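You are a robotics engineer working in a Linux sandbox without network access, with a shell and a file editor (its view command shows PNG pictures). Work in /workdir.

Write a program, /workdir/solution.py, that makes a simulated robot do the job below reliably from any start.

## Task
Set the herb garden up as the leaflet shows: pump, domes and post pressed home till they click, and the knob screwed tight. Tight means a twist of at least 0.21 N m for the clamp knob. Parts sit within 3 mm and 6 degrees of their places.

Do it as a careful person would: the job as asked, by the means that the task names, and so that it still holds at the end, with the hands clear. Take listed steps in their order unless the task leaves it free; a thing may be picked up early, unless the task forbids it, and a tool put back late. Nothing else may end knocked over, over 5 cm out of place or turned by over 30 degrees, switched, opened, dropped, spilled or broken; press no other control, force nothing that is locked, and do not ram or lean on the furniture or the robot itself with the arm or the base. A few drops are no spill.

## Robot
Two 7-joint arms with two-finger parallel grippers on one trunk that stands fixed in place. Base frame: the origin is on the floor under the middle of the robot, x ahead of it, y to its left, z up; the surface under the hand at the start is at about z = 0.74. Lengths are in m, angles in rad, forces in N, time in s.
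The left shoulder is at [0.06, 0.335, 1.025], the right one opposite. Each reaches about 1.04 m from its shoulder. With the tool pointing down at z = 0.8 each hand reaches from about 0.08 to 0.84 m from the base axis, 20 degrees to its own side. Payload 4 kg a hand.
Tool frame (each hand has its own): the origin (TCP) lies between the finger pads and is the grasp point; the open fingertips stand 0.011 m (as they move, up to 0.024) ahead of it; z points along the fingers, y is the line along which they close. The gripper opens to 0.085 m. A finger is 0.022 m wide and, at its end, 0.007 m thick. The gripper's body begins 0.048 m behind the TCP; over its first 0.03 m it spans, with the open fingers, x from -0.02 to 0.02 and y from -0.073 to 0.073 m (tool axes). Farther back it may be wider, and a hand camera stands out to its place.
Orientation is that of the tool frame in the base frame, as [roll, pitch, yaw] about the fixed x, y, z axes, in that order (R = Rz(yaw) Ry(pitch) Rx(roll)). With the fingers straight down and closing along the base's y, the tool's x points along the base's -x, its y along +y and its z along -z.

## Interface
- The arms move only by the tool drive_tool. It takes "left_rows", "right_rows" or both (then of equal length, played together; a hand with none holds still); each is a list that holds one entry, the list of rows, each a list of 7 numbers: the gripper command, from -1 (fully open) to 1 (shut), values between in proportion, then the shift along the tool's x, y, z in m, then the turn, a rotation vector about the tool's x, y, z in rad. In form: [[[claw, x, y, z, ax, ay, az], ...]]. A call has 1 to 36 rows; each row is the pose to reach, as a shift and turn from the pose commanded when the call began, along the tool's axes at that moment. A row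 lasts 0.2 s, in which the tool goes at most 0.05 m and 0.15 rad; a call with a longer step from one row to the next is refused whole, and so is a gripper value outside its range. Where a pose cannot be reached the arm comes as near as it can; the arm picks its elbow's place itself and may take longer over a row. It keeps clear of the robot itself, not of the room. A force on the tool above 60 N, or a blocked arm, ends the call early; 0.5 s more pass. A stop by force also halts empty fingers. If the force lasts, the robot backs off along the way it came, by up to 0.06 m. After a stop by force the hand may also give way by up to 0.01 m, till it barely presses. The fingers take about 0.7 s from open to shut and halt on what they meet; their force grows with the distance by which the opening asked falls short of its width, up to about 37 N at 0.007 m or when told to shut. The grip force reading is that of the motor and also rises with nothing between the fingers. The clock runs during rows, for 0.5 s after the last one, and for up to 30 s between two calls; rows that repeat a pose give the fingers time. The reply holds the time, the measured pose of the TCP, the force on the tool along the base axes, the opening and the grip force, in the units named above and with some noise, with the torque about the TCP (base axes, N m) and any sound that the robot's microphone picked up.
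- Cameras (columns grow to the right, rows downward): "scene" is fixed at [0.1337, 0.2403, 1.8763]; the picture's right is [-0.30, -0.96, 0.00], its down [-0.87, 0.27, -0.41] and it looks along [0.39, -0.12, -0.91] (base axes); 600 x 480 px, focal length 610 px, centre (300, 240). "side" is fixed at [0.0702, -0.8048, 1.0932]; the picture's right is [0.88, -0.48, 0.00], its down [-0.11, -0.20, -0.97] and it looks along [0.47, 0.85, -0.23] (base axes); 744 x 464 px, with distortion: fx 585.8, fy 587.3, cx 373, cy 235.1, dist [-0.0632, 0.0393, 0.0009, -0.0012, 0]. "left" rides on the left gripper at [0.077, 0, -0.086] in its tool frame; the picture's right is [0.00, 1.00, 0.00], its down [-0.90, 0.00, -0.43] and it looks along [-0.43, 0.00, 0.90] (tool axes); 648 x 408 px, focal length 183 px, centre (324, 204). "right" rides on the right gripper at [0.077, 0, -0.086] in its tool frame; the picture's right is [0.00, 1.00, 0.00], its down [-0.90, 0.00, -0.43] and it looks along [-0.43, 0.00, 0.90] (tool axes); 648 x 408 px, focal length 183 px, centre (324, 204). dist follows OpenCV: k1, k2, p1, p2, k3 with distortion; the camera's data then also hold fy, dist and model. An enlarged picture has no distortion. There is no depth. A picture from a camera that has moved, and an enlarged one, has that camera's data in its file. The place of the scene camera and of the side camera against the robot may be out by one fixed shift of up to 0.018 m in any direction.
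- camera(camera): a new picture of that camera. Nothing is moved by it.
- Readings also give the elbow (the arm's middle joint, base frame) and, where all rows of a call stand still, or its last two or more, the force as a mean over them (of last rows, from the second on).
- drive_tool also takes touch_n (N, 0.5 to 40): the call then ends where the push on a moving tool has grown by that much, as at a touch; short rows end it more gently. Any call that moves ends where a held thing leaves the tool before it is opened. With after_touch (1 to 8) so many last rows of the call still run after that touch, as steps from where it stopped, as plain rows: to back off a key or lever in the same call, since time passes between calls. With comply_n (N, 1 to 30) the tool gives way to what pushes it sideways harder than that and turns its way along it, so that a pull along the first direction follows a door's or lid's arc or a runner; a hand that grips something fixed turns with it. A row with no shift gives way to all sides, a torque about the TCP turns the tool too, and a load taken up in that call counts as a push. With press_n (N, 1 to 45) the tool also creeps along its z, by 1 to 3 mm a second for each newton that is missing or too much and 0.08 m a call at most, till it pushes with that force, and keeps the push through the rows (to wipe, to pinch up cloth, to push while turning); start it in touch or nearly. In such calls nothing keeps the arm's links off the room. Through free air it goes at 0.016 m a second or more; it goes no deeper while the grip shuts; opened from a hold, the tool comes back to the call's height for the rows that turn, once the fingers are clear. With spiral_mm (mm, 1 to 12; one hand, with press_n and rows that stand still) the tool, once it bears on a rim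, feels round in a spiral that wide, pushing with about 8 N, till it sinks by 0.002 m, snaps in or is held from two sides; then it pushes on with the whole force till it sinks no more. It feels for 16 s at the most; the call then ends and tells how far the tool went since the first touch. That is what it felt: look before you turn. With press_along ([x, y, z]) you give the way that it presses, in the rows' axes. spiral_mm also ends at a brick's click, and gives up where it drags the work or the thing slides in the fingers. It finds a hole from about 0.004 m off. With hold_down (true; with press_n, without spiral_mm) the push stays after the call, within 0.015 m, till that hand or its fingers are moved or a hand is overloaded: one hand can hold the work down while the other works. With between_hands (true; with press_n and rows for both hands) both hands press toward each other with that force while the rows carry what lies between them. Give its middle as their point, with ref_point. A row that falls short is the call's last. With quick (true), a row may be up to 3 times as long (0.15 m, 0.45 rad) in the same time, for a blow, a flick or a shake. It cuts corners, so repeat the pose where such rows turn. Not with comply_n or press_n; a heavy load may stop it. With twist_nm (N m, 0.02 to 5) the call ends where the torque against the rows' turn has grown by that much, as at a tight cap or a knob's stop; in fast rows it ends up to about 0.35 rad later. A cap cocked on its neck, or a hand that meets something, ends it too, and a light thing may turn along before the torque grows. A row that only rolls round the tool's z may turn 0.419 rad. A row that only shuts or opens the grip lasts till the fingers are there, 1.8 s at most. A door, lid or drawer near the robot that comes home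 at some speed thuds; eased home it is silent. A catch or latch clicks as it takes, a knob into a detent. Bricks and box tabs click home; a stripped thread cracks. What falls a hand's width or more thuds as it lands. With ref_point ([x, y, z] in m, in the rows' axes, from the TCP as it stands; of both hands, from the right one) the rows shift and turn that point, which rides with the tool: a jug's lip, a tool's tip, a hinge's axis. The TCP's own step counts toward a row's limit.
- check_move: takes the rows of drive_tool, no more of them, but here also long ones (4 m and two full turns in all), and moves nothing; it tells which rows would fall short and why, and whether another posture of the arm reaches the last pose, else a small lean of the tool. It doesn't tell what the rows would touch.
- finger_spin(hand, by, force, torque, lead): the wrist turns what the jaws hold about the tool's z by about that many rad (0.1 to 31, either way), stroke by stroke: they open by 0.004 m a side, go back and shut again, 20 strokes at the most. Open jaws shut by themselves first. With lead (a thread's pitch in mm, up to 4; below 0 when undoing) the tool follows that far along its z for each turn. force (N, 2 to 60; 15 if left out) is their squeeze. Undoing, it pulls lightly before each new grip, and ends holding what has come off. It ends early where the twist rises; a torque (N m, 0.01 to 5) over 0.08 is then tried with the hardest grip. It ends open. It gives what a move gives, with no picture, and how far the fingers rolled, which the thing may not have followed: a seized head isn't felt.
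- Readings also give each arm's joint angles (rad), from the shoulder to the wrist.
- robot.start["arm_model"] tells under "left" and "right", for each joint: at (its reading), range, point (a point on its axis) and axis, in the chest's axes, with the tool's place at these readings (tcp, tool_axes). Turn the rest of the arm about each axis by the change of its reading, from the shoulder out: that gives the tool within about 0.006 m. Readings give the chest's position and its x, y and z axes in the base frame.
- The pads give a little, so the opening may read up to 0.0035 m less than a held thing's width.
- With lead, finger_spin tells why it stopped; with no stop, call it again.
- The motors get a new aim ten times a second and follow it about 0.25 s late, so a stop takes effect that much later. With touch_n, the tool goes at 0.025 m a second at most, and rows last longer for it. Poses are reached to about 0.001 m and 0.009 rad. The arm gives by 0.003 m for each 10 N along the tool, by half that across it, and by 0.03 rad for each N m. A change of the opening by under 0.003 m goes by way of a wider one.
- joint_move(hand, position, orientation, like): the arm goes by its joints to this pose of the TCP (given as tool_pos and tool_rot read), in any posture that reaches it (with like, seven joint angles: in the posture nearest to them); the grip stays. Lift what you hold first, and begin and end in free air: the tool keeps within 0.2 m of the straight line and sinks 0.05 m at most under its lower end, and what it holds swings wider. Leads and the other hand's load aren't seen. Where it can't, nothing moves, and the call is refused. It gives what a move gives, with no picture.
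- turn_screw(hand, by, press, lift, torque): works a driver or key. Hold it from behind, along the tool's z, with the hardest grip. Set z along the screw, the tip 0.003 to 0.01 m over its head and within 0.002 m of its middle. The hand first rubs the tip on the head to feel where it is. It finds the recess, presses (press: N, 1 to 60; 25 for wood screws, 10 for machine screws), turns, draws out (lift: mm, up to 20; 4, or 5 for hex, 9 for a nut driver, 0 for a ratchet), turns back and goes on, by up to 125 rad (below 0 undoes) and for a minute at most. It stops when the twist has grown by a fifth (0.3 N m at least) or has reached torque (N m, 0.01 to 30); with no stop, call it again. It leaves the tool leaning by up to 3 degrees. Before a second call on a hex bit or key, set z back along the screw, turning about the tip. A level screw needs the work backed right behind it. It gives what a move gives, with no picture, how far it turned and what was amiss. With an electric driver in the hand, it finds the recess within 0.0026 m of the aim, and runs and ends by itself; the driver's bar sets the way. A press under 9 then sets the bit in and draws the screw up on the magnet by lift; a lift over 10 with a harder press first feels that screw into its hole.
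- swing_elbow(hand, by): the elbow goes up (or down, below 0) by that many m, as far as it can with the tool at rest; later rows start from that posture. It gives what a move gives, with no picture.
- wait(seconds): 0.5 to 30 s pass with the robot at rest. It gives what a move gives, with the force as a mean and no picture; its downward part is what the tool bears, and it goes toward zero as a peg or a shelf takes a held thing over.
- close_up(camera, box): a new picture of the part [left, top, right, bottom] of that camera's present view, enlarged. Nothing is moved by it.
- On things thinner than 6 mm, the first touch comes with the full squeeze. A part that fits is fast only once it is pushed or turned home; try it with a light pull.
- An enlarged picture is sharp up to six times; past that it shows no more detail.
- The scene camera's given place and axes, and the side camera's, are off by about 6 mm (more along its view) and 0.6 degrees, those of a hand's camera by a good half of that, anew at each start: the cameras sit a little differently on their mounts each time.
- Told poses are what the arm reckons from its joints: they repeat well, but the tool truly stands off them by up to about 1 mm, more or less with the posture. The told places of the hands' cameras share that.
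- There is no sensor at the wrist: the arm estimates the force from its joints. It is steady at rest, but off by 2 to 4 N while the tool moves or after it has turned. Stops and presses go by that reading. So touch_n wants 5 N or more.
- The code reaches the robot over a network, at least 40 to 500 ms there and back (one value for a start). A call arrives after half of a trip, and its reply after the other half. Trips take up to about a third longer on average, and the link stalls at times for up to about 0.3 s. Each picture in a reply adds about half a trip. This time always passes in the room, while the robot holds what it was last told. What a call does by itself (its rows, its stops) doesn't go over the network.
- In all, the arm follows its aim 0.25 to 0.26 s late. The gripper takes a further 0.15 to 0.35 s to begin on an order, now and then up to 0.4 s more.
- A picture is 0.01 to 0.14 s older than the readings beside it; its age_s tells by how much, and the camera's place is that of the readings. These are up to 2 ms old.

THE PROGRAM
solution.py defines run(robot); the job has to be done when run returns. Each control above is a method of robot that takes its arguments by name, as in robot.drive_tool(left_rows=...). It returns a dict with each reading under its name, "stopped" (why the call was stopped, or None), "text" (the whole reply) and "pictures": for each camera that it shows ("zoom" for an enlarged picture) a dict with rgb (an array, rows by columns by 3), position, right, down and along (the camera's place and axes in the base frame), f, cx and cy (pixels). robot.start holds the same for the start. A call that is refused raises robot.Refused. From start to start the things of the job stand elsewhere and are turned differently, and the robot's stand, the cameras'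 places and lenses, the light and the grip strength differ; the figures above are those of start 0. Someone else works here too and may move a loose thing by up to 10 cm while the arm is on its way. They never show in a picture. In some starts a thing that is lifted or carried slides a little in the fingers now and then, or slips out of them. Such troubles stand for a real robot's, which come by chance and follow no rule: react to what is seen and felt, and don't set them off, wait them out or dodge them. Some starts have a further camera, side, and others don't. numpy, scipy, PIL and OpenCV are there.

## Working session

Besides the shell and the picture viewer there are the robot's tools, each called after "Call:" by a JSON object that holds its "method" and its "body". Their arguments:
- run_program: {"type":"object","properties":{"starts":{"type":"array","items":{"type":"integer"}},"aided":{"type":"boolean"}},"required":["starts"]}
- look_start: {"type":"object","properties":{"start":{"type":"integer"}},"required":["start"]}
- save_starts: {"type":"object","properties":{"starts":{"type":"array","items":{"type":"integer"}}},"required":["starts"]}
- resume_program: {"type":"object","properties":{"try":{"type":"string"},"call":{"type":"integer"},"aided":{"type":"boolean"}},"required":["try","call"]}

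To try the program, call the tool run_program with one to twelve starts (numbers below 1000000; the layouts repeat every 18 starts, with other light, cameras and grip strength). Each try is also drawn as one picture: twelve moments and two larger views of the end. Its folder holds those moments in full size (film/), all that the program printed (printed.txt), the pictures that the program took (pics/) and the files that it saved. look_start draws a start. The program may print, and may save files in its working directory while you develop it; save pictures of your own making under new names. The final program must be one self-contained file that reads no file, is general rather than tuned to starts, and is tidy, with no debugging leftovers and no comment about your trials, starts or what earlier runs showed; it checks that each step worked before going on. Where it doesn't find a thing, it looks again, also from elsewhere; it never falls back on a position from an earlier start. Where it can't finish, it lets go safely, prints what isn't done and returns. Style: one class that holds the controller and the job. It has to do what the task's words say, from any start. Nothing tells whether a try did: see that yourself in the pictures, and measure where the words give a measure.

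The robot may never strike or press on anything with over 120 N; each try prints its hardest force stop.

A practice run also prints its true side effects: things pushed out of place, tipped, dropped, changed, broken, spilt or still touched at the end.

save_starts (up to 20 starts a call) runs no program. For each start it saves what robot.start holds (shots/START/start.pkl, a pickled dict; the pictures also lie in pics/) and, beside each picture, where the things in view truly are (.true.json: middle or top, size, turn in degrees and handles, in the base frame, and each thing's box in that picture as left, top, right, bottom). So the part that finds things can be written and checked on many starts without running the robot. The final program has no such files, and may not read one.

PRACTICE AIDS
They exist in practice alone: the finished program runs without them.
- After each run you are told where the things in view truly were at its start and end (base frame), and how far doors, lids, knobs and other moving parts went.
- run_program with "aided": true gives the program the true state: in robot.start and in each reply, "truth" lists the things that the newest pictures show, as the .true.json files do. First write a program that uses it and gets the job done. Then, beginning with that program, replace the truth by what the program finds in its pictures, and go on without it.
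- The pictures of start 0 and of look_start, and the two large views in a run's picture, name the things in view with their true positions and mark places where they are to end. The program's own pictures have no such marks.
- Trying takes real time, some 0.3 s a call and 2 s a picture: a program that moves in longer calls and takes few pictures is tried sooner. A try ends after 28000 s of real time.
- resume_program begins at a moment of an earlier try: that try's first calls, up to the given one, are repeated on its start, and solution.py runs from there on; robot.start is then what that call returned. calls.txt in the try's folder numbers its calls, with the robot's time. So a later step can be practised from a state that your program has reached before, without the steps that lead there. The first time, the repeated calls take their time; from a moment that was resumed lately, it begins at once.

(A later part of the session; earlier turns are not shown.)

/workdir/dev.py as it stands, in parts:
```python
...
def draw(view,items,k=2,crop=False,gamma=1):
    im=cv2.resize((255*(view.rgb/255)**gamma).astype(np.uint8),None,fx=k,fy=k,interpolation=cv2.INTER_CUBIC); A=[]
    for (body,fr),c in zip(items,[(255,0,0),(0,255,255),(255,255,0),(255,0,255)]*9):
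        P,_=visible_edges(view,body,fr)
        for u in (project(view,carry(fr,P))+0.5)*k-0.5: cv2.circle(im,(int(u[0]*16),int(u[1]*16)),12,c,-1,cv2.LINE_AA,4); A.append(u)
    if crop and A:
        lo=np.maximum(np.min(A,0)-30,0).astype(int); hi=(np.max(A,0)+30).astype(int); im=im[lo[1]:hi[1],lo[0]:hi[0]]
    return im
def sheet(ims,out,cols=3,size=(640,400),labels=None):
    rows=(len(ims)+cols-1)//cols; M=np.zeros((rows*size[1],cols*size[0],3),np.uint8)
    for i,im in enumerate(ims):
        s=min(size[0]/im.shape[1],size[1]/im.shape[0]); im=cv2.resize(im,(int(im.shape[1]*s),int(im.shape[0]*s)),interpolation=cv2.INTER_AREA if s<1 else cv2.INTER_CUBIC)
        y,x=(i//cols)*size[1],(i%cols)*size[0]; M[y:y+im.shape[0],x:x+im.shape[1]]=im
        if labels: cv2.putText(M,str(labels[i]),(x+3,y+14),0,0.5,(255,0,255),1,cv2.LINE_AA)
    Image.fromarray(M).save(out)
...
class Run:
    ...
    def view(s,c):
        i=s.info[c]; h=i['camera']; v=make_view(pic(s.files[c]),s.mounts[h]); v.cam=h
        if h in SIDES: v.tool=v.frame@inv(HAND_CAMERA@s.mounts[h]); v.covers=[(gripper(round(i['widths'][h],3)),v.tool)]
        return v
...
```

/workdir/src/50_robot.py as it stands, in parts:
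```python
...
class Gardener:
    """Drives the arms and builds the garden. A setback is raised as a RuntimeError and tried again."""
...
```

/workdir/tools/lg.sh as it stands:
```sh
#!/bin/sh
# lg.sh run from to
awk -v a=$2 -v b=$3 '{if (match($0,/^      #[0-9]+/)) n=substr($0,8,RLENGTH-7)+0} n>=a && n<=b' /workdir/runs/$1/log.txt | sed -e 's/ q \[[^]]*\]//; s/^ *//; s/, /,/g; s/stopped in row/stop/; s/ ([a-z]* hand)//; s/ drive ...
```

```bash
cd /workdir; python tools/sum.py 040 16 | cut -c1-330; grep -n "_DROPS = " runs/029_*/solution.py | head -1
```

```text
== 040_start78 
  #42 miss pump {pum@54 0.80 l0 e1} PU@ DE 
  #107 basket DROP <basket 669 -163 763 l73> {bas@119 0.77 l73 e2} 
  #129 miss basket <basket 665 -155 762 l74> {bas@141 0.79 l73 e1} none:basket none:basket none:basket (plug l0>0 t0>-0) (basket l73>0 t-12>61) BA ? BA BA 
  #238 plug DROP <plug 525 -236 757 l90> {plu@251 0.86 l90 e1} (plug l90>0 t-37>53) 
  #260 plug SLIP dt 4.4 d [12, 101, 94] <plug 554 -249 769 l180> {plu@272 0.86 l180 e0} none:plug (plug l180>90 t-37>53) (plug l90>0 t-49>40) PL PL PL DO DO DO pull PO 
  #459 hood DROP {hoo@471 0.90 l0 e1} HO 
  #501 knob DROP <knob 346 155 75 l180> {kno@513 0.63 l0 e1} KN-FAIL#550 KN-FAIL#580 KN-FAIL#610 KN-FAIL#640 
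  #641 knob does not go onto its seat <knob 38 16 75 l180> {kno@660 0.65 l0 e1} KN-FAIL#697 KN-FAIL#727 KN-FAIL#757 KN-FAIL#787 
  #788 knob does not go onto its seat {kno@807 0.64 l0 e0} KN-FAIL#844 KN-FAIL#874 KN-FAIL#904 KN-FAIL#934 
  #935 knob does not go onto its seat {kno@954 0.64 l0 e0} KN-FAIL#991 KN-FAIL#1021 KN-FAIL#1051 KN-FAIL#1081 
  #1082 knob does not go onto its seat <knob 38 13 75 l180> {kno@1101 0.66 l0 e1} KN-FAIL#1138 KN-FAIL#1168 KN-FAIL#1198 KN-FAIL#1228 
  #1229 knob does not go onto its seat <knob 38 1 75 l180> {kno@1248 0.64 l0 e2} KN-FAIL#1285 KN-FAIL#1315 KN-FAIL#1345 KN-FAIL#1375 
  #1376 knob does not go onto its seat <knob 38 1 75 l180> {kno@1395 0.64 l0 e2} KN-FAIL#1432 KN-FAIL#1462 KN 
  #1471 knob does not sit as it should <knob 781 266 755 l90> {kno@1484 0.77 l90 e1} none:knob (knob l90>90 t12>12) ? END left [knob] tight False cpu 440
== 040_start79 
  #44 pump DROP {pum@56 0.87 l0 e1} PU 
  #86 deck DROP {dec@98 0.83 l4 e1} DE 
  #129 basket DROP <basket 539 -319 763 l73> {bas@141 0.78 l73 e1} (basket l73>0 t24>-48) BA BA BA 
  #226 plug DROP <plug 541 -16 757 l90> {plu@238 0.89 l90 e2} (plug l90>0 t37>-53) PL PL PL 
  #319 dome DROP {dom@331 0.79 l0 e3} DO DO DO pull 
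  #411 post DROP {pos@423 0.70 l2 e198} {pac@423 0.37 l0 e0} ? ? 
  #437 miss post {pos@449 0.73 l2 e198} {pac@449 0.37 l0 e0} ? ? ? 
  #467 miss post {pos@479 0.69 l2 e198} {pac@479 0.38 l0 e0} {pos@485 0.89 l2 e204} {pac@485 0.48 l0 e0} ? ? ? 
  #501 miss post {pos@513 0.69 l1 e198} {pac@513 0.38 l0 e0} {pos@519 0.65 l3 e203} {pac@519 0.40 l0 e0} {pos@525 0.38 l118 e238} {pac@525 0.24 l0 e0} {pos@531 0.36 l76 e164} {pac@531 0.43 l0 e0} {pos@537 0.57 l2 e198} {pac@537 0.38 l0 e0} {pos@543 0.57 l3 e206} {pac@543 0.49 l0 e0} ? PO-FAIL#560 PO-FAIL#568 PO-FAIL#576 PO-FAIL#
  #585 post does not go onto its seat END left [post, hood, knob] tight False cpu 826
== 040_start80 
  #44 pump DROP {pum@56 0.84 l0 e0} PU DE 
  #105 basket DROP <basket 471 073 763 l73> {bas@117 0.77 l73 e1} (basket l73>0 t25>-48) BA BA BA 
  #199 plug DROP <plug 557 -075 756 l90> {plu@211 0.77 l90 e1} none:plug (plug l90>90 t-0>0) (plug l90>0 t-25>65) PL PL PL 
  #307 dome DROP <dome 614 -257 76 l180> {dom@319 0.81 l178 e3} none:dome (dome l178>90 t-25>59) (dome l90>0 t-50>40) DO DO DO pull 
  #429 post DROP {pos@441 0.53 l3 e129} {pac@441 0.43 l0 e0} {pos@447 0.53 l4 e126} {pac@447 0.43 l0 e0} ? 
  #459 miss post {pos@471 0.53 l4 e125} {pac@471 0.43 l0 e0} {pos@477 0.44 l70 e254} {pac@477 0.39 l0 e0} {pos@483 0.46 l6 e128} {pac@483 0.43 l0 e0} {pos@489 0.45 l62 e249} {pac@489 0.39 l0 e0} {pos@496 0.43 l118 e916} {pac@496 0.23 l0 e0} {pos@502 0.32 l97 e728} {pac@502 0.23 l0 e0} {pos@509 0.26 l111 e631} {pac@509 0.15 l0 e0
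  #602 not found: post {pos@615 0.44 l4 e126} {pac@615 0.43 l0 e0} {pos@621 0.49 l69 e248} {pac@621 0.38 l0 e0} {pos@627 0.54 l3 e130} {pac@627 0.45 l0 e0} 
  #637 miss post {pos@649 0.49 l4 e125} {pac@649 0.42 l0 e0} {pos@655 0.47 l118 e279} {pac@655 0.43 l0 e0} {pos@661 0.44 l4 e129} {pac@661 0.44 l0 e0} {pos@667 0.48 l118 e277} {pac@667 0.44 l0 e0} {pos@674 0.42 l68 e924} {pac@674 0.22 l0 e0} {pos@680 0.37 l118 e706} {pac@680 0.23 l0 e0} {pos@687 0.25 l111 e631} {pac@687 0.15 l0 
  #780 not found: post END left [post, hood, knob] tight False cpu 2494
== 040_start81 pull PU 
  #74 deck DROP {dec@86 0.81 l4 e1} DE 
  #116 basket DROP <basket 541 169 763 l73> {bas@128 0.79 l73 e1} (basket l73>0 t25>-48) BA 
  #172 basket SLIP dt 2.9 d [0, 0, 75] <basket 415 166 763 l73> {bas@184 0.76 l73 e1} (basket l73>0 t-50>23) BA BA 
  #245 plug DROP <plug 587 227 757 l90> {plu@257 0.85 l90 e1} (plug l90>0 t-0>90) 
  #269 t675.2 l drive 21 7 [0.4246, -0.3123, 0.814] w 0.032 the left forearm leant on something, up to 58 N hardest press of base, trunk or arm so far: 58 N stops so far: 1 stopped in row 21 (left hand)
 ? PL PL PL 
  #340 dome DROP <dome 696 069 765 l122> {dom@352 0.74 l0 e3} {dom@359 0.44 l90 e4} {dom@366 0.39 l90 e4} {dom@373 0.63 l119 e2} none:dome none:dome none:dome (dome l0>0 t0>0) ? <dome 686 049 76 l180> {dom@403 0.75 l177 e3} none:dome none:dome (dome l177>180 t-37>-38) none:dome (dome l180>90 t50>-40) (dome l90>0 t-25>65) DO DO D
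  #530 post DROP <post 653 432 75 l90> {pos@542 0.77 l90 e1} {pac@542 0.27 l0 e0} (post l90>0 t12>-78) <post 225 649 1.071 l78> PO*3 
  #587 hood DROP {hoo@599 0.90 l0 e0} HO KN yaw-2.0 yaw0.2 END left [] tight True cpu 396
== 040_start82 
  #44 pump DROP {pum@56 0.92 l0 e1} PU DE 
  #105 basket DROP <basket 765 -31 763 l73> {bas@117 0.75 l73 e1} (basket l73>0 t-0>73) BA BA BA 
  #197 plug DROP <plug 63 04 757 l90> {plu@210 0.86 l90 e1} (plug l90>0 t-36>53) PL PL PL 
  #294 dome DROP <dome 399 -169 76 l180> {dom@307 0.84 l178 e4} none:dome (dome l178>90 t-50>37) ? (dome l90>0 t-50>40) DO DO DO pull 
  #420 post DROP <post 735 118 75 l90> {pos@432 0.83 l90 e1} {pac@432 0.32 l0 e0} (post l90>0 t25>-65) 
  #440 post SLIP dt 1.9 d [-1, 0, 75] <post 737 114 75 l90> {pos@453 0.81 l90 e1} {pac@453 0.33 l0 e0} (post l90>0 t24>-65) PO 
  #488 hood DROP <hood 83 393 751 l174> {hoo@500 0.90 l174 e1} none:hood (hood l174>90 t25>-59) (hood l90>0 t-37>53) 
  #525 hood SLIP dt 2.5 d [1, 0, 75] <hood 419 135 792 l90> {hoo@537 0.85 l90 e1} 
  #544 miss hood <hood 419 134 792 l90> {hoo@556 0.86 l90 e1} 
  #563 miss hood <hood 419 134 792 l90> {hoo@575 0.84 l90 e1} 
  #582 miss hood <hood 417 133 792 l90> {hoo@594 0.85 l90 e1} 
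  #601 miss hood <hood 417 133 792 l90> {hoo@613 0.86 l90 e0} {hoo@619 0.82 l90 e1} {hoo@626 0.40 l102 e693} {hoo@633 0.85 l90 e1} 
  #640 miss hood <hood 417 133 792 l90> {hoo@652 0.85 l90 e1} {hoo@658 0.82 l90 e1} {hoo@665 0.26 l32 e698} {hoo@671 0.13 l3 e264} {hoo@678 0.85 l90 e1} {hoo@684 0.82 l90 e1} {hoo@691 0.28 l32 e703} {hoo@697 0.13 l3 e263} {hoo@703 0.13 l3 e263} {hoo@709 0.13 l3 e263} {hoo@716 0.80 l90 e1} {hoo@722 0.86 l90 e1} {hoo@728 0.13 l3 e
  #811 not found: hood END left [hood, knob] tight False cpu 721
== 040_start83 pull 
  #56 pump DROP {pum@68 0.87 l0 e1} PU 
  #98 deck DROP {dec@110 0.93 l0 e0} DE BA BA ? BA PL PL PL 
  #248 dome DROP <dome 696 -196 76 l180> {dom@261 0.70 l175 e3} none:dome (dome l175>90 t-12>68) none:dome ? none:dome (dome l90>90 t12>12) ? (dome l90>0 t-50>40) DO DO DO pull PO*2 
  #414 hood DROP {hoo@426 0.54 l12 e24} {hoo@432 0.48 l0 e32} {hoo@439 0.30 l90 e978} {hoo@446 0.48 l22 e20} {hoo@452 0.45 l1 e75} {hoo@459 0.32 l82 e981} {hoo@465 0.29 l0 e1064} {hoo@471 0.23 l25 e846} {hoo@478 0.13 l3 e417} {hoo@484 0.19 l32 e436} {hoo@490 0.13 l3 e417} {hoo@496 0.13 l3 e417} {hoo@503 0.28 l25 e919} {hoo@509 0
  #621 no hand can get at hood {hoo@634 0.52 l12 e24} {hoo@641 0.32 l90 e978} {hoo@648 0.59 l12 e24} {hoo@654 0.54 l12 e24} {hoo@661 0.33 l90 e973} {hoo@668 0.58 l12 e24} {hoo@675 0.28 l0 e1064} {hoo@681 0.24 l12 e877} {hoo@690 0.13 l3 e417} {hoo@696 0.19 l32 e436} {hoo@702 0.13 l3 e417} {hoo@708 0.13 l3 e417} {hoo@715 0.26 l85 
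  #785 not found: hood {hoo@798 0.51 l12 e24} {hoo@805 0.30 l90 e970} {hoo@812 0.58 l12 e24} {hoo@818 0.48 l22 e21} {hoo@825 0.32 l90 e972} {hoo@832 0.57 l12 e24} {hoo@839 0.27 l25 e967} {hoo@845 0.24 l12 e877} {hoo@854 0.13 l3 e417} {hoo@860 0.19 l32 e436} {hoo@866 0.13 l3 e417} {hoo@872 0.13 l3 e417} {hoo@879 0.28 l87 e997} {h
  #1067 not found: hood END left [hood, knob] tight False cpu 2427
runs/029_start48/solution.py:1715:_DROPS = {}; _SHARE = (0.0, 0.4); _SEED = 0; _TORQUE = 0; _DROPS={'hood':1,'post':1,'deck':1};_SHARE=(0.15,0.55);_SEED=3;_TORQUE=1
```

```bash
cd /workdir && cat tools/show.py; sh tools/lg.sh 040_start79 404 438 230 | grep -v -E "^settle (tank|knob|hood)" | cut -c1-230; python - <<'EOF'
exec(open('/workdir/dev.py').read())
ims=[]
for r,cs in(('040_start79',(419,421,423)),('040_start80',(437,439,441))):
    R=Run(r); ims+=[draw(R.view(c),[]) for c in cs]
sheet(ims,'v/s.png',size=(520,330))
EOF
```

```text
"usage: show.py run cols call..."
import sys; sys.path.insert(0,'/workdir')
from dev import *
run=glob.glob(f'runs/{sys.argv[1]}*')[0] if not os.path.isdir('runs/'+sys.argv[1]) else 'runs/'+sys.argv[1]
P=pics_of(run); cs=[int(a) for a in sys.argv[3:]]; cols=int(sys.argv[2])
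sheet([pic(P[c])['rgb'] for c in cs],'v/s.png',cols,(648,408) if cols<3 else (500,315),cs)
#404 t917.8 l 3 12 [0.7701,0.3643,0.9182] F [-0.3,0.0,-2.8] w 0.0376
#405 t919.1 l 1  [0.7701,0.3644,0.9183] F [0.8,-0.1,-2.7] w 0.02
#406 t920.1 l 2  [0.7701,0.3644,0.9183] F [0.9,0.0,-2.5] w 0.02
TAKE True w 20.0
#407 t922.0 l 6  [0.7695,0.3645,0.9942] F [0.5,0.6,-3.1] w 0.02
INJECT post 2 12
#411 t926.8 l 1  [0.7195,0.269,1.0499] F [-0.8,0.3,-2.2] w 0.0
Setback: the post slipped out of the fingers
#412 t932.3 l 25  [0.1991,0.5978,1.1007] F [-0.2,3.1,-4.0] w 0.0
TRUTH {'post': 1} ('post',[0.765,0.339,0.875],0,0.774)
search post x1 pic 417 0.9s
search packed post x1 pic 417 0.59[777.7 350.2 746.0|y87.3 l0.0] 1.6s
settle post pic 417 0.80 col 1.00 0.70 (0.0 0.1 0.0|0.0 0.0 0.4)  ERR(12.6 11.2 -27.9 y-0.2 tilt0)
search post x1 pic 417 0.60[842.4 373.0 749.7|y-58.7 l90.0] ERR(129.9 -52.4 -125.3 y33.3 tilt0) 0.43[837.7 370.3 749.7|y122.0 l90.0] ERR(19.2 117.0 -125.3 y34.0 tilt0) 0.29[849.7 414.1 749.7|y-49.1 l90.0] ERR(150.9 -1.3 -125.3 y42
search packed post x1 pic 417 0.59[777.7 350.2 746.0|y87.3 l0.0] 1.6s
settle post pic 417 0.80 col 1.00 0.70 (0.0 0.1 0.0|0.0 0.0 0.4)  ERR(12.6 11.2 -27.9 y-0.2 tilt0)
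#418 t955.6 l 19  [0.6378,0.4166,1.0508] F [-0.4,1.0,-2.0] w 0.0852
#420 t959.6 l 17  [0.6393,0.3475,1.0502] F [-0.4,-0.1,-1.1] w 0.0852
#422 t963.7 l 17  [0.6412,0.2768,1.05] F [0.2,1.7,-2.4] w 0.0852
search post x3 pic 423 0.70[667.7 169.0 779.2|y-90.3 l2.2] ERR(-101.1 -170.0 5.2 y1.7 tilt0) 55.4s
search packed post x3 pic 423 0.37[766.1 358.6 746.0|y-4.7 l0.0] 1.9s
settle post pic 423 0.43 col 1.00 0.70 (-0.1 -0.0 0.0|0.0 0.0 0.3)  ERR(1.0 19.6 -27.9 y-2.3 tilt0)
PLAN post [667.7 169.0 779.2|y-90.3 l2.2] left grip [  0.   0. 158.] head -0>-0 tilt 12>10 to [666.7 171.4 785.0|y-90.4 l0.0] cost 0.1 0.2s #423
#424 t997.1 l 14  [0.6588,0.1691,1.0253] F [-0.6,-0.2,-2.8] w 0.0376
settle post pic 425 0.59 col 1.00 0.80 (-3.5 13.3 -0.5|0.0 -0.1 -1.8)  ERR(-87.8 -166.5 5.2 y-0.1 tilt0) 0.1s
TAKE False w 37.6
PLAN post [681.0 172.4 779.2|y-92.1 l2.2] left grip [  0.   0. 158.] head -2>-0 tilt 12>10 to [666.7 171.4 785.0|y-90.4 l0.0] cost 0.1 0.3s #425
#426 t998.8 l 3  [0.6723,0.1723,1.0261] F [-1.2,0.5,-2.0] w 0.0376
settle post pic 427 0.63 col 1.00 0.67 (2.8 -11.3 0.4|-0.0 0.0 0.8)  ERR(-99.1 -168.9 5.2 y0.7 tilt0) 0.1s
TAKE False w 37.6
PLAN post [669.7 170.0 779.2|y-91.3 l2.2] left grip [  0.   0. 158.] head -1>-0 tilt 12>10 to [666.7 171.4 785.0|y-90.4 l0.0] cost 0.1 0.3s #427
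#428 t1000.4 l 3  [0.661,0.1708,1.0257] F [-1.8,0.5,-2.1] w 0.0376
settle post pic 429 0.54 col 1.00 0.67 (1.4 -4.9 0.2|-0.0 0.1 3.1)  ERR(-104.0 -170.4 5.2 y3.8 tilt0) 0.1s
#430 t1001.5 l 1  [0.6548,0.1685,1.0152] F [0.4,-0.9,-2.8] w 0.0376
#431 t1004.5 l 12 12 [0.6557,0.1683,0.9551] F [-2.0,0.2,0.7] w 0.0376
#432 t1005.6 l 3 12 [0.6564,0.1682,0.9503] F [0.4,0.2,0.5] w 0.0376
#433 t1007.0 l 1  [0.6564,0.1682,0.9503] F [0.2,0.0,0.3] w 0.0
#434 t1007.9 l 2  [0.6563,0.1682,0.9503] F [-0.3,0.2,0.2] w 0.0
#435 t1009.3 l 1  [0.6564,0.1682,0.9504] F [-0.1,-0.2,0.1] w 0.038
#436 t1010.2 l 2  [0.6563,0.1682,0.9503] F [0.2,0.0,0.1] w 0.038
#437 t1011.8 l 5  [0.6562,0.1675,1.026] F [0.6,0.4,-2.0] w 0.038
Setback: the fingers did not get hold of the post
#438 t1017.6 l 26  [0.2002,0.5996,1.1016] F [0.5,0.8,-0.5] w 0.038
TRUTH {'post': 1} ('post',[0.765,0.339,0.875],0,0.774)
search post x1 pic 443 0.7s
search packed post x1 pic 443 0.59[777.7 350.2 746.0|y87.3 l0.0] 1.2s
settle post pic 443 0.80 col 1.00 0.70 (0.0 0.1 0.0|0.0 0.0 0.4)  ERR(12.6 11.2 -27.9 y-0.2 tilt0)
search post x1 pic 443 0.61[842.4 373.0 749.7|y-58.9 l90.0] ERR(129.7 -52.5 -125.3 y33.1 tilt0) 0.49[842.5 373.1 749.7|y121.3 l90.0] ERR(25.0 120.5 -125.3 y33.3 tilt0) 0.37[840.8 386.7 749.7|y-53.3 l90.0] ERR(136.2 -33.3 -125.3 y3
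search packed post x1 pic 443 0.59[777.7 350.2 746.0|y87.3 l0.0] 1.5s
settle post pic 443 0.80 col 1.00 0.70 (0.0 0.1 0.0|0.0 0.0 0.4)  ERR(12.6 11.2 -27.9 y-0.2 tilt0)
```

View /workdir/v/s.png

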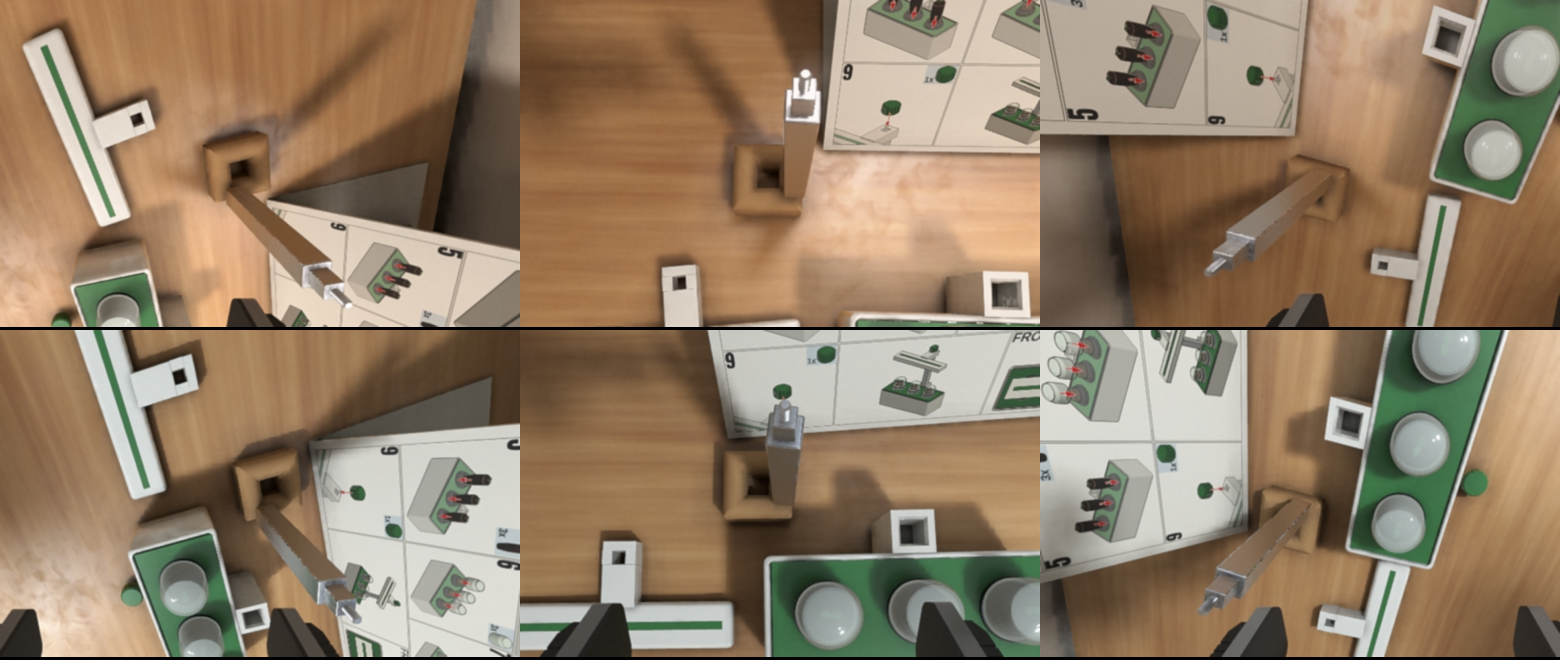

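```bash
cd /workdir && sh tools/lg.sh 040_start78 501 552 200 | grep -v -E "^#" | head -20; echo; sh tools/lg.sh 040_start82 525 564 200 | grep -v -E "^settle (tank|knob)"| head -34; echo;  sh tools/lg.sh 040_start83 414 433 220 | grep -v "^#"; python - <<'EOF'
exec(open('/workdir/dev.py').read())
ims=[]
for r,cs in(('040_start78',(509,511,513)),('040_start82',(533,535,537)),('040_start83',(422,424,426))):
    R=Run(r); ims+=[draw(R.view(c),[]) for c in cs]
sheet(ims,'v/s.png',size=(520,330))
EOF
```

```text
Setback: the knob slipped out of the fingers
TRUTH {'knob': 1} ('knob',[0.346,0.155,0.75],180,0.74)
settle tank pic 507 0.80 col 1.00 1.00 (-1.7 -0.9 -0.0|0.0 0.0 -0.0)  ERR(-0.8 0.7 -0.0 y0.5 tilt0) 0.1s
search knob x1 pic 507 0.66[343.8 154.9 740.0|y-0.0 l0.0] ERR(-2.2 -0.1 0.0 tilt180) 1.0s
search knob x1 pic 507 0.66[343.8 154.9 740.0|y-0.0 l0.0] ERR(-2.2 -0.1 0.0 tilt180) 0.39[552.4 -1.2 834.9|y-87.3 l90.0] ERR(206.8 -166.2 84.9 tilt180) 0.36[544.0 78.0 834.8|y-172.7 l90.0] ERR(188.1 -
search knob x3 pic 513 0.63[346.0 153.7 740.0|y-0.0 l0.0] ERR(0.0 -1.3 0.0 tilt180) 2.3s
PLAN knob [346.0 153.7 740.0|y-0.0 l0.0] left grip [ 0.  0. 11.] head 15>-132 tilt -12>-12 to [646.1 113.9 981.0|y-147.5 l0.0] cost 0.7 0.9s #513
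settle knob pic 515 0.66 col 0.91 1.00 (0.7 0.8 0.0|0.0 0.0 0.0)  ERR(0.8 -0.4 0.0 tilt180) 0.1s
TAKE True w 30.4
load knob pic 523 0.55/0.61 (0.5 0.3 -0.6|-0.0 0.0 -0.0)  ERR(0.1 -0.8 -0.4 tilt180)
settle tank pic 523 0.87 col 1.00 0.13 (1.9 0.9 0.0|0.0 0.0 0.1)  ERR(0.2 -1.1 -0.0 y0.6 tilt0) 0.0s
fit post pic 523 0.63 (-0.2 -0.1 -0.0|0.0 0.0 -0.0)  ERR(0.0 -0.8 -0.9 y-0.4 tilt0)
PUSH knob False click 5 off (-1.7 -1.4 6.9|0.3 0.3 -0.1) #550 t1409
load knob pic 553 0.56/0.62 (-0.3 -0.1 -0.3|-0.1 0.4 -0.0)  ERR(-0.0 -0.9 -0.9 tilt180)
settle tank pic 553 0.88 col 1.00 0.13 (0.0 -0.2 -0.0|0.0 0.0 -0.1)  ERR(-0.0 -1.2 -0.0 y0.5 tilt0) 0.0s
fit post pic 553 0.62 (-0.1 -0.3 0.0|0.0 0.0 -0.0)  ERR(-0.5 -1.0 -0.9 y-0.5 tilt0)

#525 t1372.0 l 6  [0.424,0.1366,0.9084] F [-0.8,-0.6,-1.2] w 0.0 stop 6: the held thing left the tool
Setback: the hood slipped out of the fingers
#526 t1377.4 l 23  [0.1991,0.5996,1.1] F [-1.3,-0.3,0.6] w 0.0
TRUTH {'hood': 1} ('hood',[0.419,0.135,0.792],90,0.74)
search hood x1 pic 531 0.32[408.5 134.8 740.0|y-60.3 l0.0] ERR(15.6 14.6 -42.0 y179.7 tilt90) 0.14[882.4 -420.2 740.0|y83.1 l0.0] ERR(433.7 -551.6 -42.0 y-36.9 tilt90) 2.0s
search hood x1 pic 531 0.70[411.1 128.6 762.1|y119.6 l90.0] ERR(0.8 -1.4 0.1 y-0.4 tilt90) 0.14[541.1 90.0 880.2|y-88.6 l90.0] ERR(112.1 -45.2 118.1 y151.4 tilt90) -0.27[551.3 160.6 880.2|y-88.2 l90.0
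#532 t1388.9 l 15  [0.3671,0.2436,1.0503] F [-0.4,0.2,0.8] w 0.0852
#534 t1392.9 l 15  [0.3328,0.1825,1.0504] F [1.5,0.5,0.3] w 0.0852
#536 t1396.9 l 15  [0.2983,0.1216,1.05] F [-1.1,-0.8,0.1] w 0.0852
search hood x3 pic 537 0.85[410.5 128.9 762.1|y119.8 l90.0] ERR(0.2 -1.1 0.1 y-0.2 tilt90) 16.3s
PLAN hood [410.5 128.9 762.1|y119.8 l90.0] left grip [ 0. 58. 10.] head 30>-150 tilt -36>53 to [384.1 -155.0 740.0|y-60.0 l0.0] cost 17.8 0.4s #537
#538 t1421.2 l 29  [0.4164,0.1678,0.9069] F [-1.3,-1.2,-0.7] w 0.0504
settle hood pic 539 0.75 col 0.57 1.00 (0.3 0.0 -0.3|0.0 -0.0 -0.0)  ERR(-0.3 -1.0 0.1 y-0.3 tilt90) 2.1s
#540 t1424.5 l 1  [0.4175,0.1663,0.8968] F [0.4,-0.1,-0.1] w 0.0504
#541 t1427.4 l 13 12 [0.4222,0.1591,0.86] F [0.0,-0.7,-0.4] w 0.0504 stop 11: TOUCH
#542 t1428.3 l 1  [0.4221,0.1591,0.8601] F [0.2,-0.2,-0.1] w 0.0504
#543 t1429.4 l 2  [0.4221,0.1591,0.8601] F [0.2,-0.4,-0.3] w 0.0504
#544 t1431.3 l 6  [0.4216,0.1592,0.9348] F [-1.1,-1.4,0.2] w 0.0504
Setback: the fingers did not get hold of the hood
#545 t1436.4 l 22  [0.1992,0.6,1.1007] F [-1.0,-0.2,2.8] w 0.0504
TRUTH {'hood': 1} ('hood',[0.419,0.134,0.792],90,0.74)
search hood x1 pic 550 0.33[408.4 134.2 740.0|y-60.4 l0.0] ERR(15.4 14.9 -42.0 y179.6 tilt90) 0.14[882.6 -419.5 740.0|y83.0 l0.0] ERR(433.9 -549.8 -42.0 y-37.0 tilt90) 2.1s
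search hood x1 pic 550 0.70[411.0 128.3 762.1|y119.7 l90.0] ERR(0.7 -0.8 0.1 y-0.3 tilt90) 0.12[541.3 84.5 880.2|y-88.6 l90.0] ERR(112.3 -49.7 118.1 y151.4 tilt90) -0.26[551.2 166.3 880.2|y-88.2 l90.0
#551 t1448.1 l 15  [0.3668,0.243,1.0502] F [-1.3,0.8,1.9] w 0.0852
#553 t1452.1 l 15  [0.3327,0.1819,1.0501] F [-0.6,1.8,2.1] w 0.0852
#555 t1456.1 l 15  [0.2985,0.1205,1.0502] F [-1.3,-0.2,2.3] w 0.0852
search hood x3 pic 556 0.86[410.5 128.4 762.1|y119.8 l90.0] ERR(0.2 -0.6 0.1 y-0.2 tilt90) 15.9s
PLAN hood [410.5 128.4 762.1|y119.8 l90.0] left grip [ 0. 58. 10.] head 30>-150 tilt -36>53 to [384.1 -155.0 740.0|y-60.0 l0.0] cost 19.8 0.5s #556
#557 t1479.9 l 29  [0.417,0.1668,0.9064] F [-0.8,-0.5,1.6] w 0.0499
settle hood pic 558 0.69 col 0.53 1.00 (0.3 0.0 -0.3|0.0 -0.0 -0.0)  ERR(-0.2 -0.5 0.1 y-0.3 tilt90) 1.9s
#559 t1483.1 l 1  [0.4176,0.1656,0.8963] F [-1.7,0.1,2.0] w 0.0499
#560 t1486.0 l 13 12 [0.4221,0.1586,0.8596] F [0.9,1.3,0.9] w 0.0504 stop 11: TOUCH
#561 t1487.0 l 1  [0.4221,0.1587,0.8596] F [0.2,1.3,1.7] w 0.0504
#562 t1488.1 l 2  [0.4222,0.1587,0.8596] F [0.6,1.1,1.6] w 0.0504

Setback: the hood slipped out of the fingers
TRUTH {'hood': 1} ('hood',[0.86,0.453,0.75],0,0.74)
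settle knob pic 420 0.70 col 0.96 1.00 (0.7 -0.3 0.0|0.0 0.0 0.0)  ERR(0.4 -0.6 0.0 tilt0) 0.0s
settle tank pic 420 0.79 col 1.00 1.00 (-0.4 -0.4 0.0|0.0 0.0 0.0)  ERR(-0.3 -0.3 -0.0 y0.7 tilt0) 0.1s
search hood x1 pic 420 0.34[890.3 -510.3 740.0|y-179.7 l0.0] ERR(30.4 -993.2 0.0 y-87.7 tilt0) 0.28[850.7 359.0 740.0|y-66.6 l0.0] ERR(18.1 -82.1 0.0 y25.4 tilt0) 1.9s
search hood x1 pic 420 0.69[814.9 454.4 773.8|y-91.4 l0.0] ERR(-15.2 0.6 33.8 y0.6 tilt0) 0.35[881.6 -499.4 762.2|y0.4 l90.0] ERR(21.7 -962.4 42.1 y92.4 tilt0) 0.34[832.3 451.9 796.0|y-91.2 l90.0] ERR(-37.7 -0.9 75.9 y0.
search hood x3 pic 426 0.54[820.3 454.6 761.8|y-96.8 l12.0] ERR(-9.7 0.2 21.6 y-4.8 tilt0) 31.1s
search hood x3 pic 432 0.48[829.1 422.2 740.0|y-91.8 l0.5] ERR(-1.0 -31.7 -0.1 y0.2 tilt0) 20.2s
```

View /workdir/v/s.png

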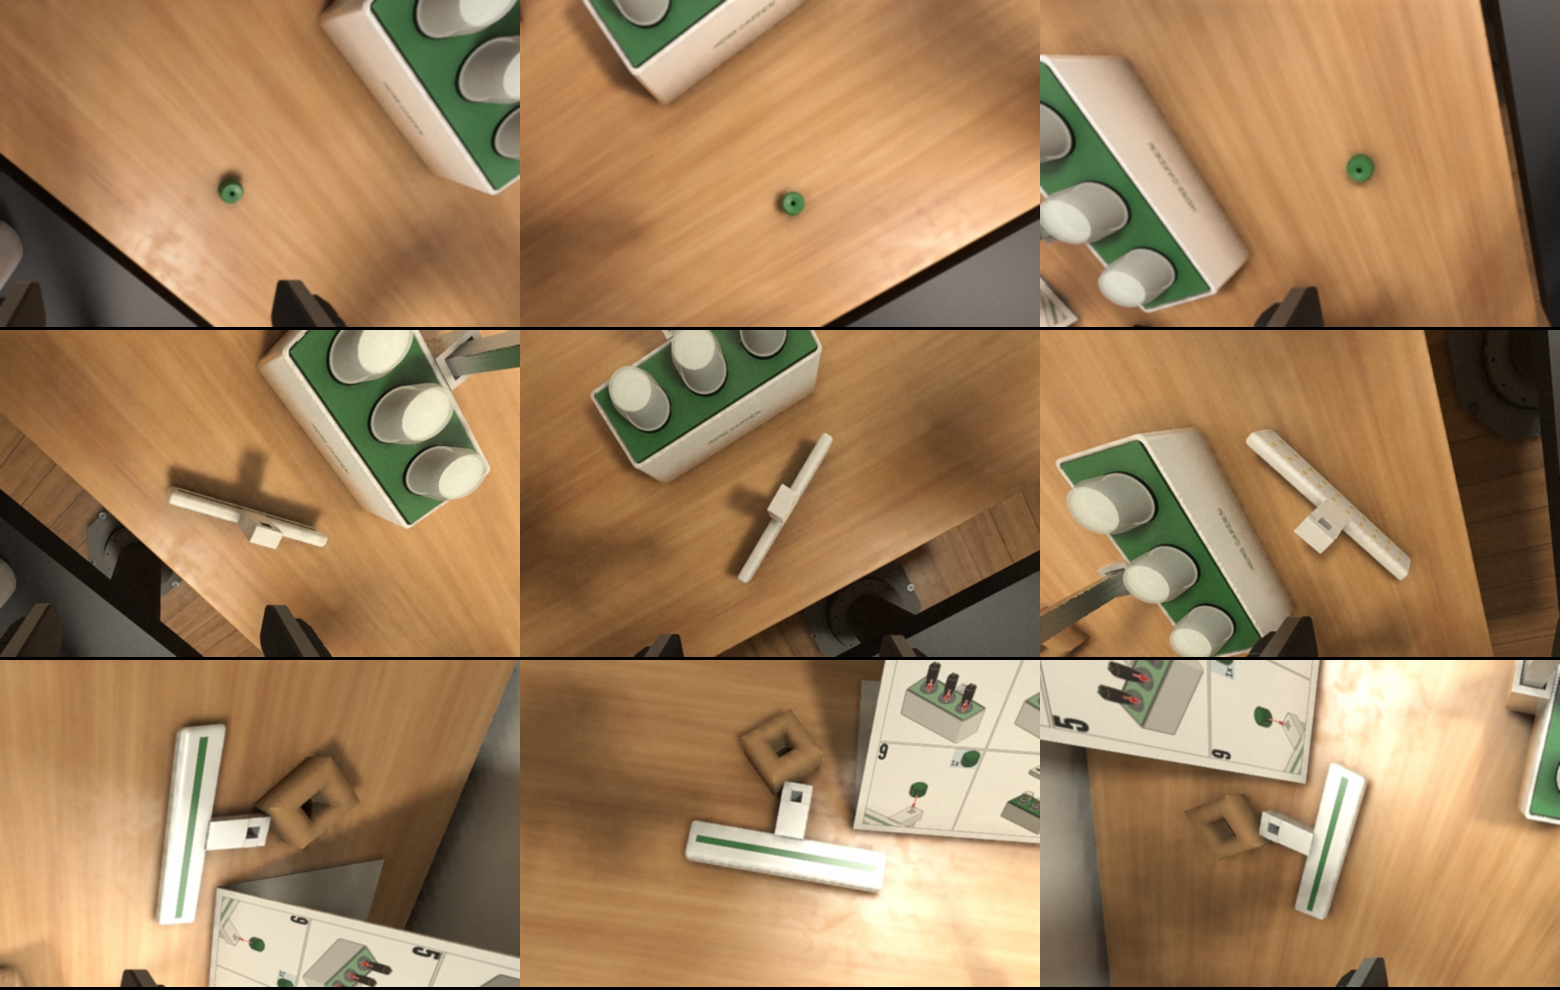

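```bash
cd /workdir && ls && diff -rq src src_ctx8
sh tools/lg.sh 040_start83 396 414 200 | cut -c1-200; grep -n "PLAN hood\|PLAN tank\|PLAN post" runs/040_start83/log.txt | head | cut -c1-190; sh tools/lg.sh 040_start81 257 272 220
```

```text
base0.py
build.sh
dev.py
devtail.py
exp1.py
exp2.py
final_v1.py.txt
pics
runs
shots
solution.py
src
src_ctx3
src_ctx4
src_ctx5
src_ctx6
src_ctx7
src_ctx8
start0
tools
v
Files src/50_robot.py and src_ctx8/50_robot.py differ
#396 t905.1 l 3  [0.6639,0.183,0.9904] F [0.2,0.3,-1.8] w 0.0199
#397 t911.0 l 26 10 [0.6638,0.1828,0.9586] F [-1.6,0.5,2.1] w 0.0199 stop 26: TOUCH
#398 t913.1 l 6 14 [0.6635,0.1832,0.9572] F [-0.8,1.7,-1.4] w 0.0199 heard: snap stop 6: TOUCH
PUSH post True click 5 off (1.0 1.1 -0.3|0.2 -0.4 0.3) #398 t913
#399 t914.0 l 2  [0.6634,0.1832,0.9572] F [0.8,1.7,0.7] w 0.0199
#400 t915.2 l 1  [0.6634,0.1821,0.9561] F [0.6,-1.0,-1.1] w 0.03
#401 t916.2 l 2  [0.6634,0.1823,0.9562] F [0.5,-1.0,-1.5] w 0.03
#402 t918.1 l 7  [0.6637,0.1821,1.0496] F [1.7,0.5,-1.6] w 0.03
PLAN hood [712.0 571.7 740.0|y-88.2 l0.0] left grip [ 0. 37. 10.] head 2>16 tilt 12>12 to [606.8 166.5 955.0|y-74.4 l0.0] cost 0.1 0.2s #402
#403 t922.7 l 18  [0.7464,0.5714,0.8404] F [1.6,-0.6,-1.3] w 0.05
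settle hood pic 404 0.91 col 0.81 0.87 (2.8 2.1 0.0|0.0 0.0 -0.1)  ERR(0.1 -0.2 0.0 y-0.3 tilt0) 0.1s
#405 t923.7 l 1  [0.7475,0.5702,0.8333] F [1.3,1.1,0.0] w 0.05
#406 t926.9 l 13 12 [0.7476,0.5704,0.7719] F [-0.3,-1.3,0.9] w 0.05
#407 t928.0 l 3 12 [0.7477,0.5703,0.7671] F [0.9,-1.1,-1.1] w 0.05
#408 t929.4 l 1  [0.7477,0.5703,0.7672] F [0.7,-1.6,-1.7] w 0.0319
#409 t930.4 l 2  [0.7477,0.5704,0.7672] F [0.4,0.2,-1.4] w 0.0319
TAKE True w 31.9
#410 t932.2 l 6  [0.7477,0.5702,0.8429] F [0.4,-1.3,-2.7] w 0.0319
INJECT hood 9 24
#414 t939.6 l 1  [0.7225,0.4019,1.0314] F [0.4,0.3,-1.6] w 0.0
Setback: the hood slipped out of the fingers
52:  PLAN tank [741.2 146.9 740.0|y-78.8 l0.0] left grip [-122.6    0.    76. ] head 11>11 tilt 0>-0 to [721.2 146.9 740.0|y-78.8 l0.0] cost 0.1 0.3s #32
531:  PLAN tank [730.8 145.8 740.0|y-75.5 l0.0] left grip [ 0. 70. 68.] head 15>15 tilt 25>25 to [602.8 168.4 740.0|y-75.5 l0.0] cost 1.0 0.0s #369
545:  PLAN post [837.2 473.0 746.0|y3.9 l0.0] left grip [  0.   0. 158.] head 4>16 tilt 25>25 to [670.2 184.8 785.0|y15.5 l0.0] cost 0.6 0.1s #381
570:  PLAN hood [712.0 571.7 740.0|y-88.2 l0.0] left grip [ 0. 37. 10.] head 2>16 tilt 12>12 to [606.8 166.5 955.0|y-74.4 l0.0] cost 0.1 0.2s #402
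671:  PLAN hood [600.0 181.3 960.3|y-74.5 l5.5] left grip [ 0. 37. 10.] head 16>16 tilt 12>10 to [607.2 166.9 955.0|y-74.5 l0.0] cost 0.3 0.2s #528
717:  PLAN hood [599.1 171.9 935.5|y-75.0 l1.9] left grip [ 0. 37. 10.] head 15>16 tilt 0>-0 to [606.2 166.8 955.0|y-74.3 l0.0] cost 0.1 0.3s #588
745:  PLAN hood [820.2 454.8 761.8|y-96.8 l12.0] NONE
746:  PLAN hood [820.2 454.8 761.8|y-96.8 l12.0] NONE
747:  PLAN hood [820.2 454.8 761.8|y-96.8 l12.0] NONE
966:  PLAN hood [599.6 180.6 962.0|y-74.6 l4.5] left grip [ 0. 37. 10.] head 16>16 tilt 12>10 to [607.3 166.9 955.0|y-74.4 l0.0] cost 0.2 0.2s #904
#258 t650.7 l 18  [0.6105,0.2226,0.8436] F [-1.6,0.3,-0.7] w 0.0505
settle knob pic 259 0.82 col 0.95 1.00 (-0.3 1.0 0.0|0.0 0.0 0.0)  ERR(0.4 0.3 0.0 tilt0) 0.0s
settle plug pic 259 0.92 col 1.00 1.00 (-0.6 -0.0 0.0|0.0 0.0 0.0)  ERR(-1.4 -1.1 -0.2 tilt0) 0.0s
settle dome pic 259 0.87 col 1.00 1.00 (-0.3 -0.1 0.0|0.0 0.0 0.0)  ERR(-0.4 -1.5 -2.4 tilt0) 0.0s
settle plug pic 259 0.87 col 1.00 1.00 (0.0 0.3 -0.3|0.0 0.0 -0.0)  ERR(-0.7 -0.5 -0.7 tilt90) 0.0s
#260 t652.0 l 1  [0.61,0.2236,0.8347] F [0.7,0.5,-0.6] w 0.0505
#261 t655.4 l 13 12 [0.6096,0.2235,0.7738] F [-0.6,0.8,0.4] w 0.0505
#262 t656.7 l 3 12 [0.611,0.224,0.7691] F [0.6,-1.2,-0.4] w 0.0505
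#263 t658.2 l 1  [0.611,0.224,0.7695] F [0.7,-1.1,-0.7] w 0.032
#264 t659.3 l 2  [0.611,0.224,0.7695] F [0.9,-1.2,-0.6] w 0.032
TAKE True w 32.0
#265 t661.2 l 6  [0.6102,0.2237,0.8445] F [-0.5,-0.2,-1.3] w 0.032
#266 t667.9 l 30  [0.4164,-0.3083,0.8669] F [-1.2,-0.5,2.4] w 0.032
load plug pic 267 0.78/0.78 (-0.3 -0.3 -1.0|-0.3 0.3 -0.1)  ERR(-0.5 -0.7 -0.4 tilt0)
#268 t669.8 l 3  [0.4158,-0.3086,0.828] F [-0.8,-0.6,3.1] w 0.032
#269 t675.2 l 21 7 [0.4246,-0.3123,0.814] F [-0.6,1.2,-2.3] w 0.032 the left forearm leant on something,up to 58 N hardest press of base,trunk or arm so far: 58 N stops so far: 1 stop 21: the arm was blocked (forearm on 
#270 t676.5 l 1  [0.4245,-0.3127,0.8138] F [-1.0,0.8,-1.9] w 0.0505 the left forearm leant on something,up to 5 N hardest press of base,trunk or arm so far: 58 N stops so far: 1
#271 t677.5 l 2  [0.4245,-0.3127,0.8137] F [-1.1,0.8,-1.9] w 0.0505 the left forearm leant on something,up to 5 N hardest press of base,trunk or arm so far: 58 N stops so far: 1
#272 t679.2 l 5  [0.4246,-0.3121,0.888] F [0.6,-0.2,-1.5] w 0.0505 the left forearm leant on something,up to 5 N hardest press of base,trunk or arm so far: 58 N stops so far: 1
PLAN plug [410.0 -320.0 740.0|y-120.0 l0.0] left grip [ 0.  0. 53.] head -75>-9 tilt 12>12 to [752.9 157.5 788.0|y-54.0 l0.0] cost 2.2 2.0s #272
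```

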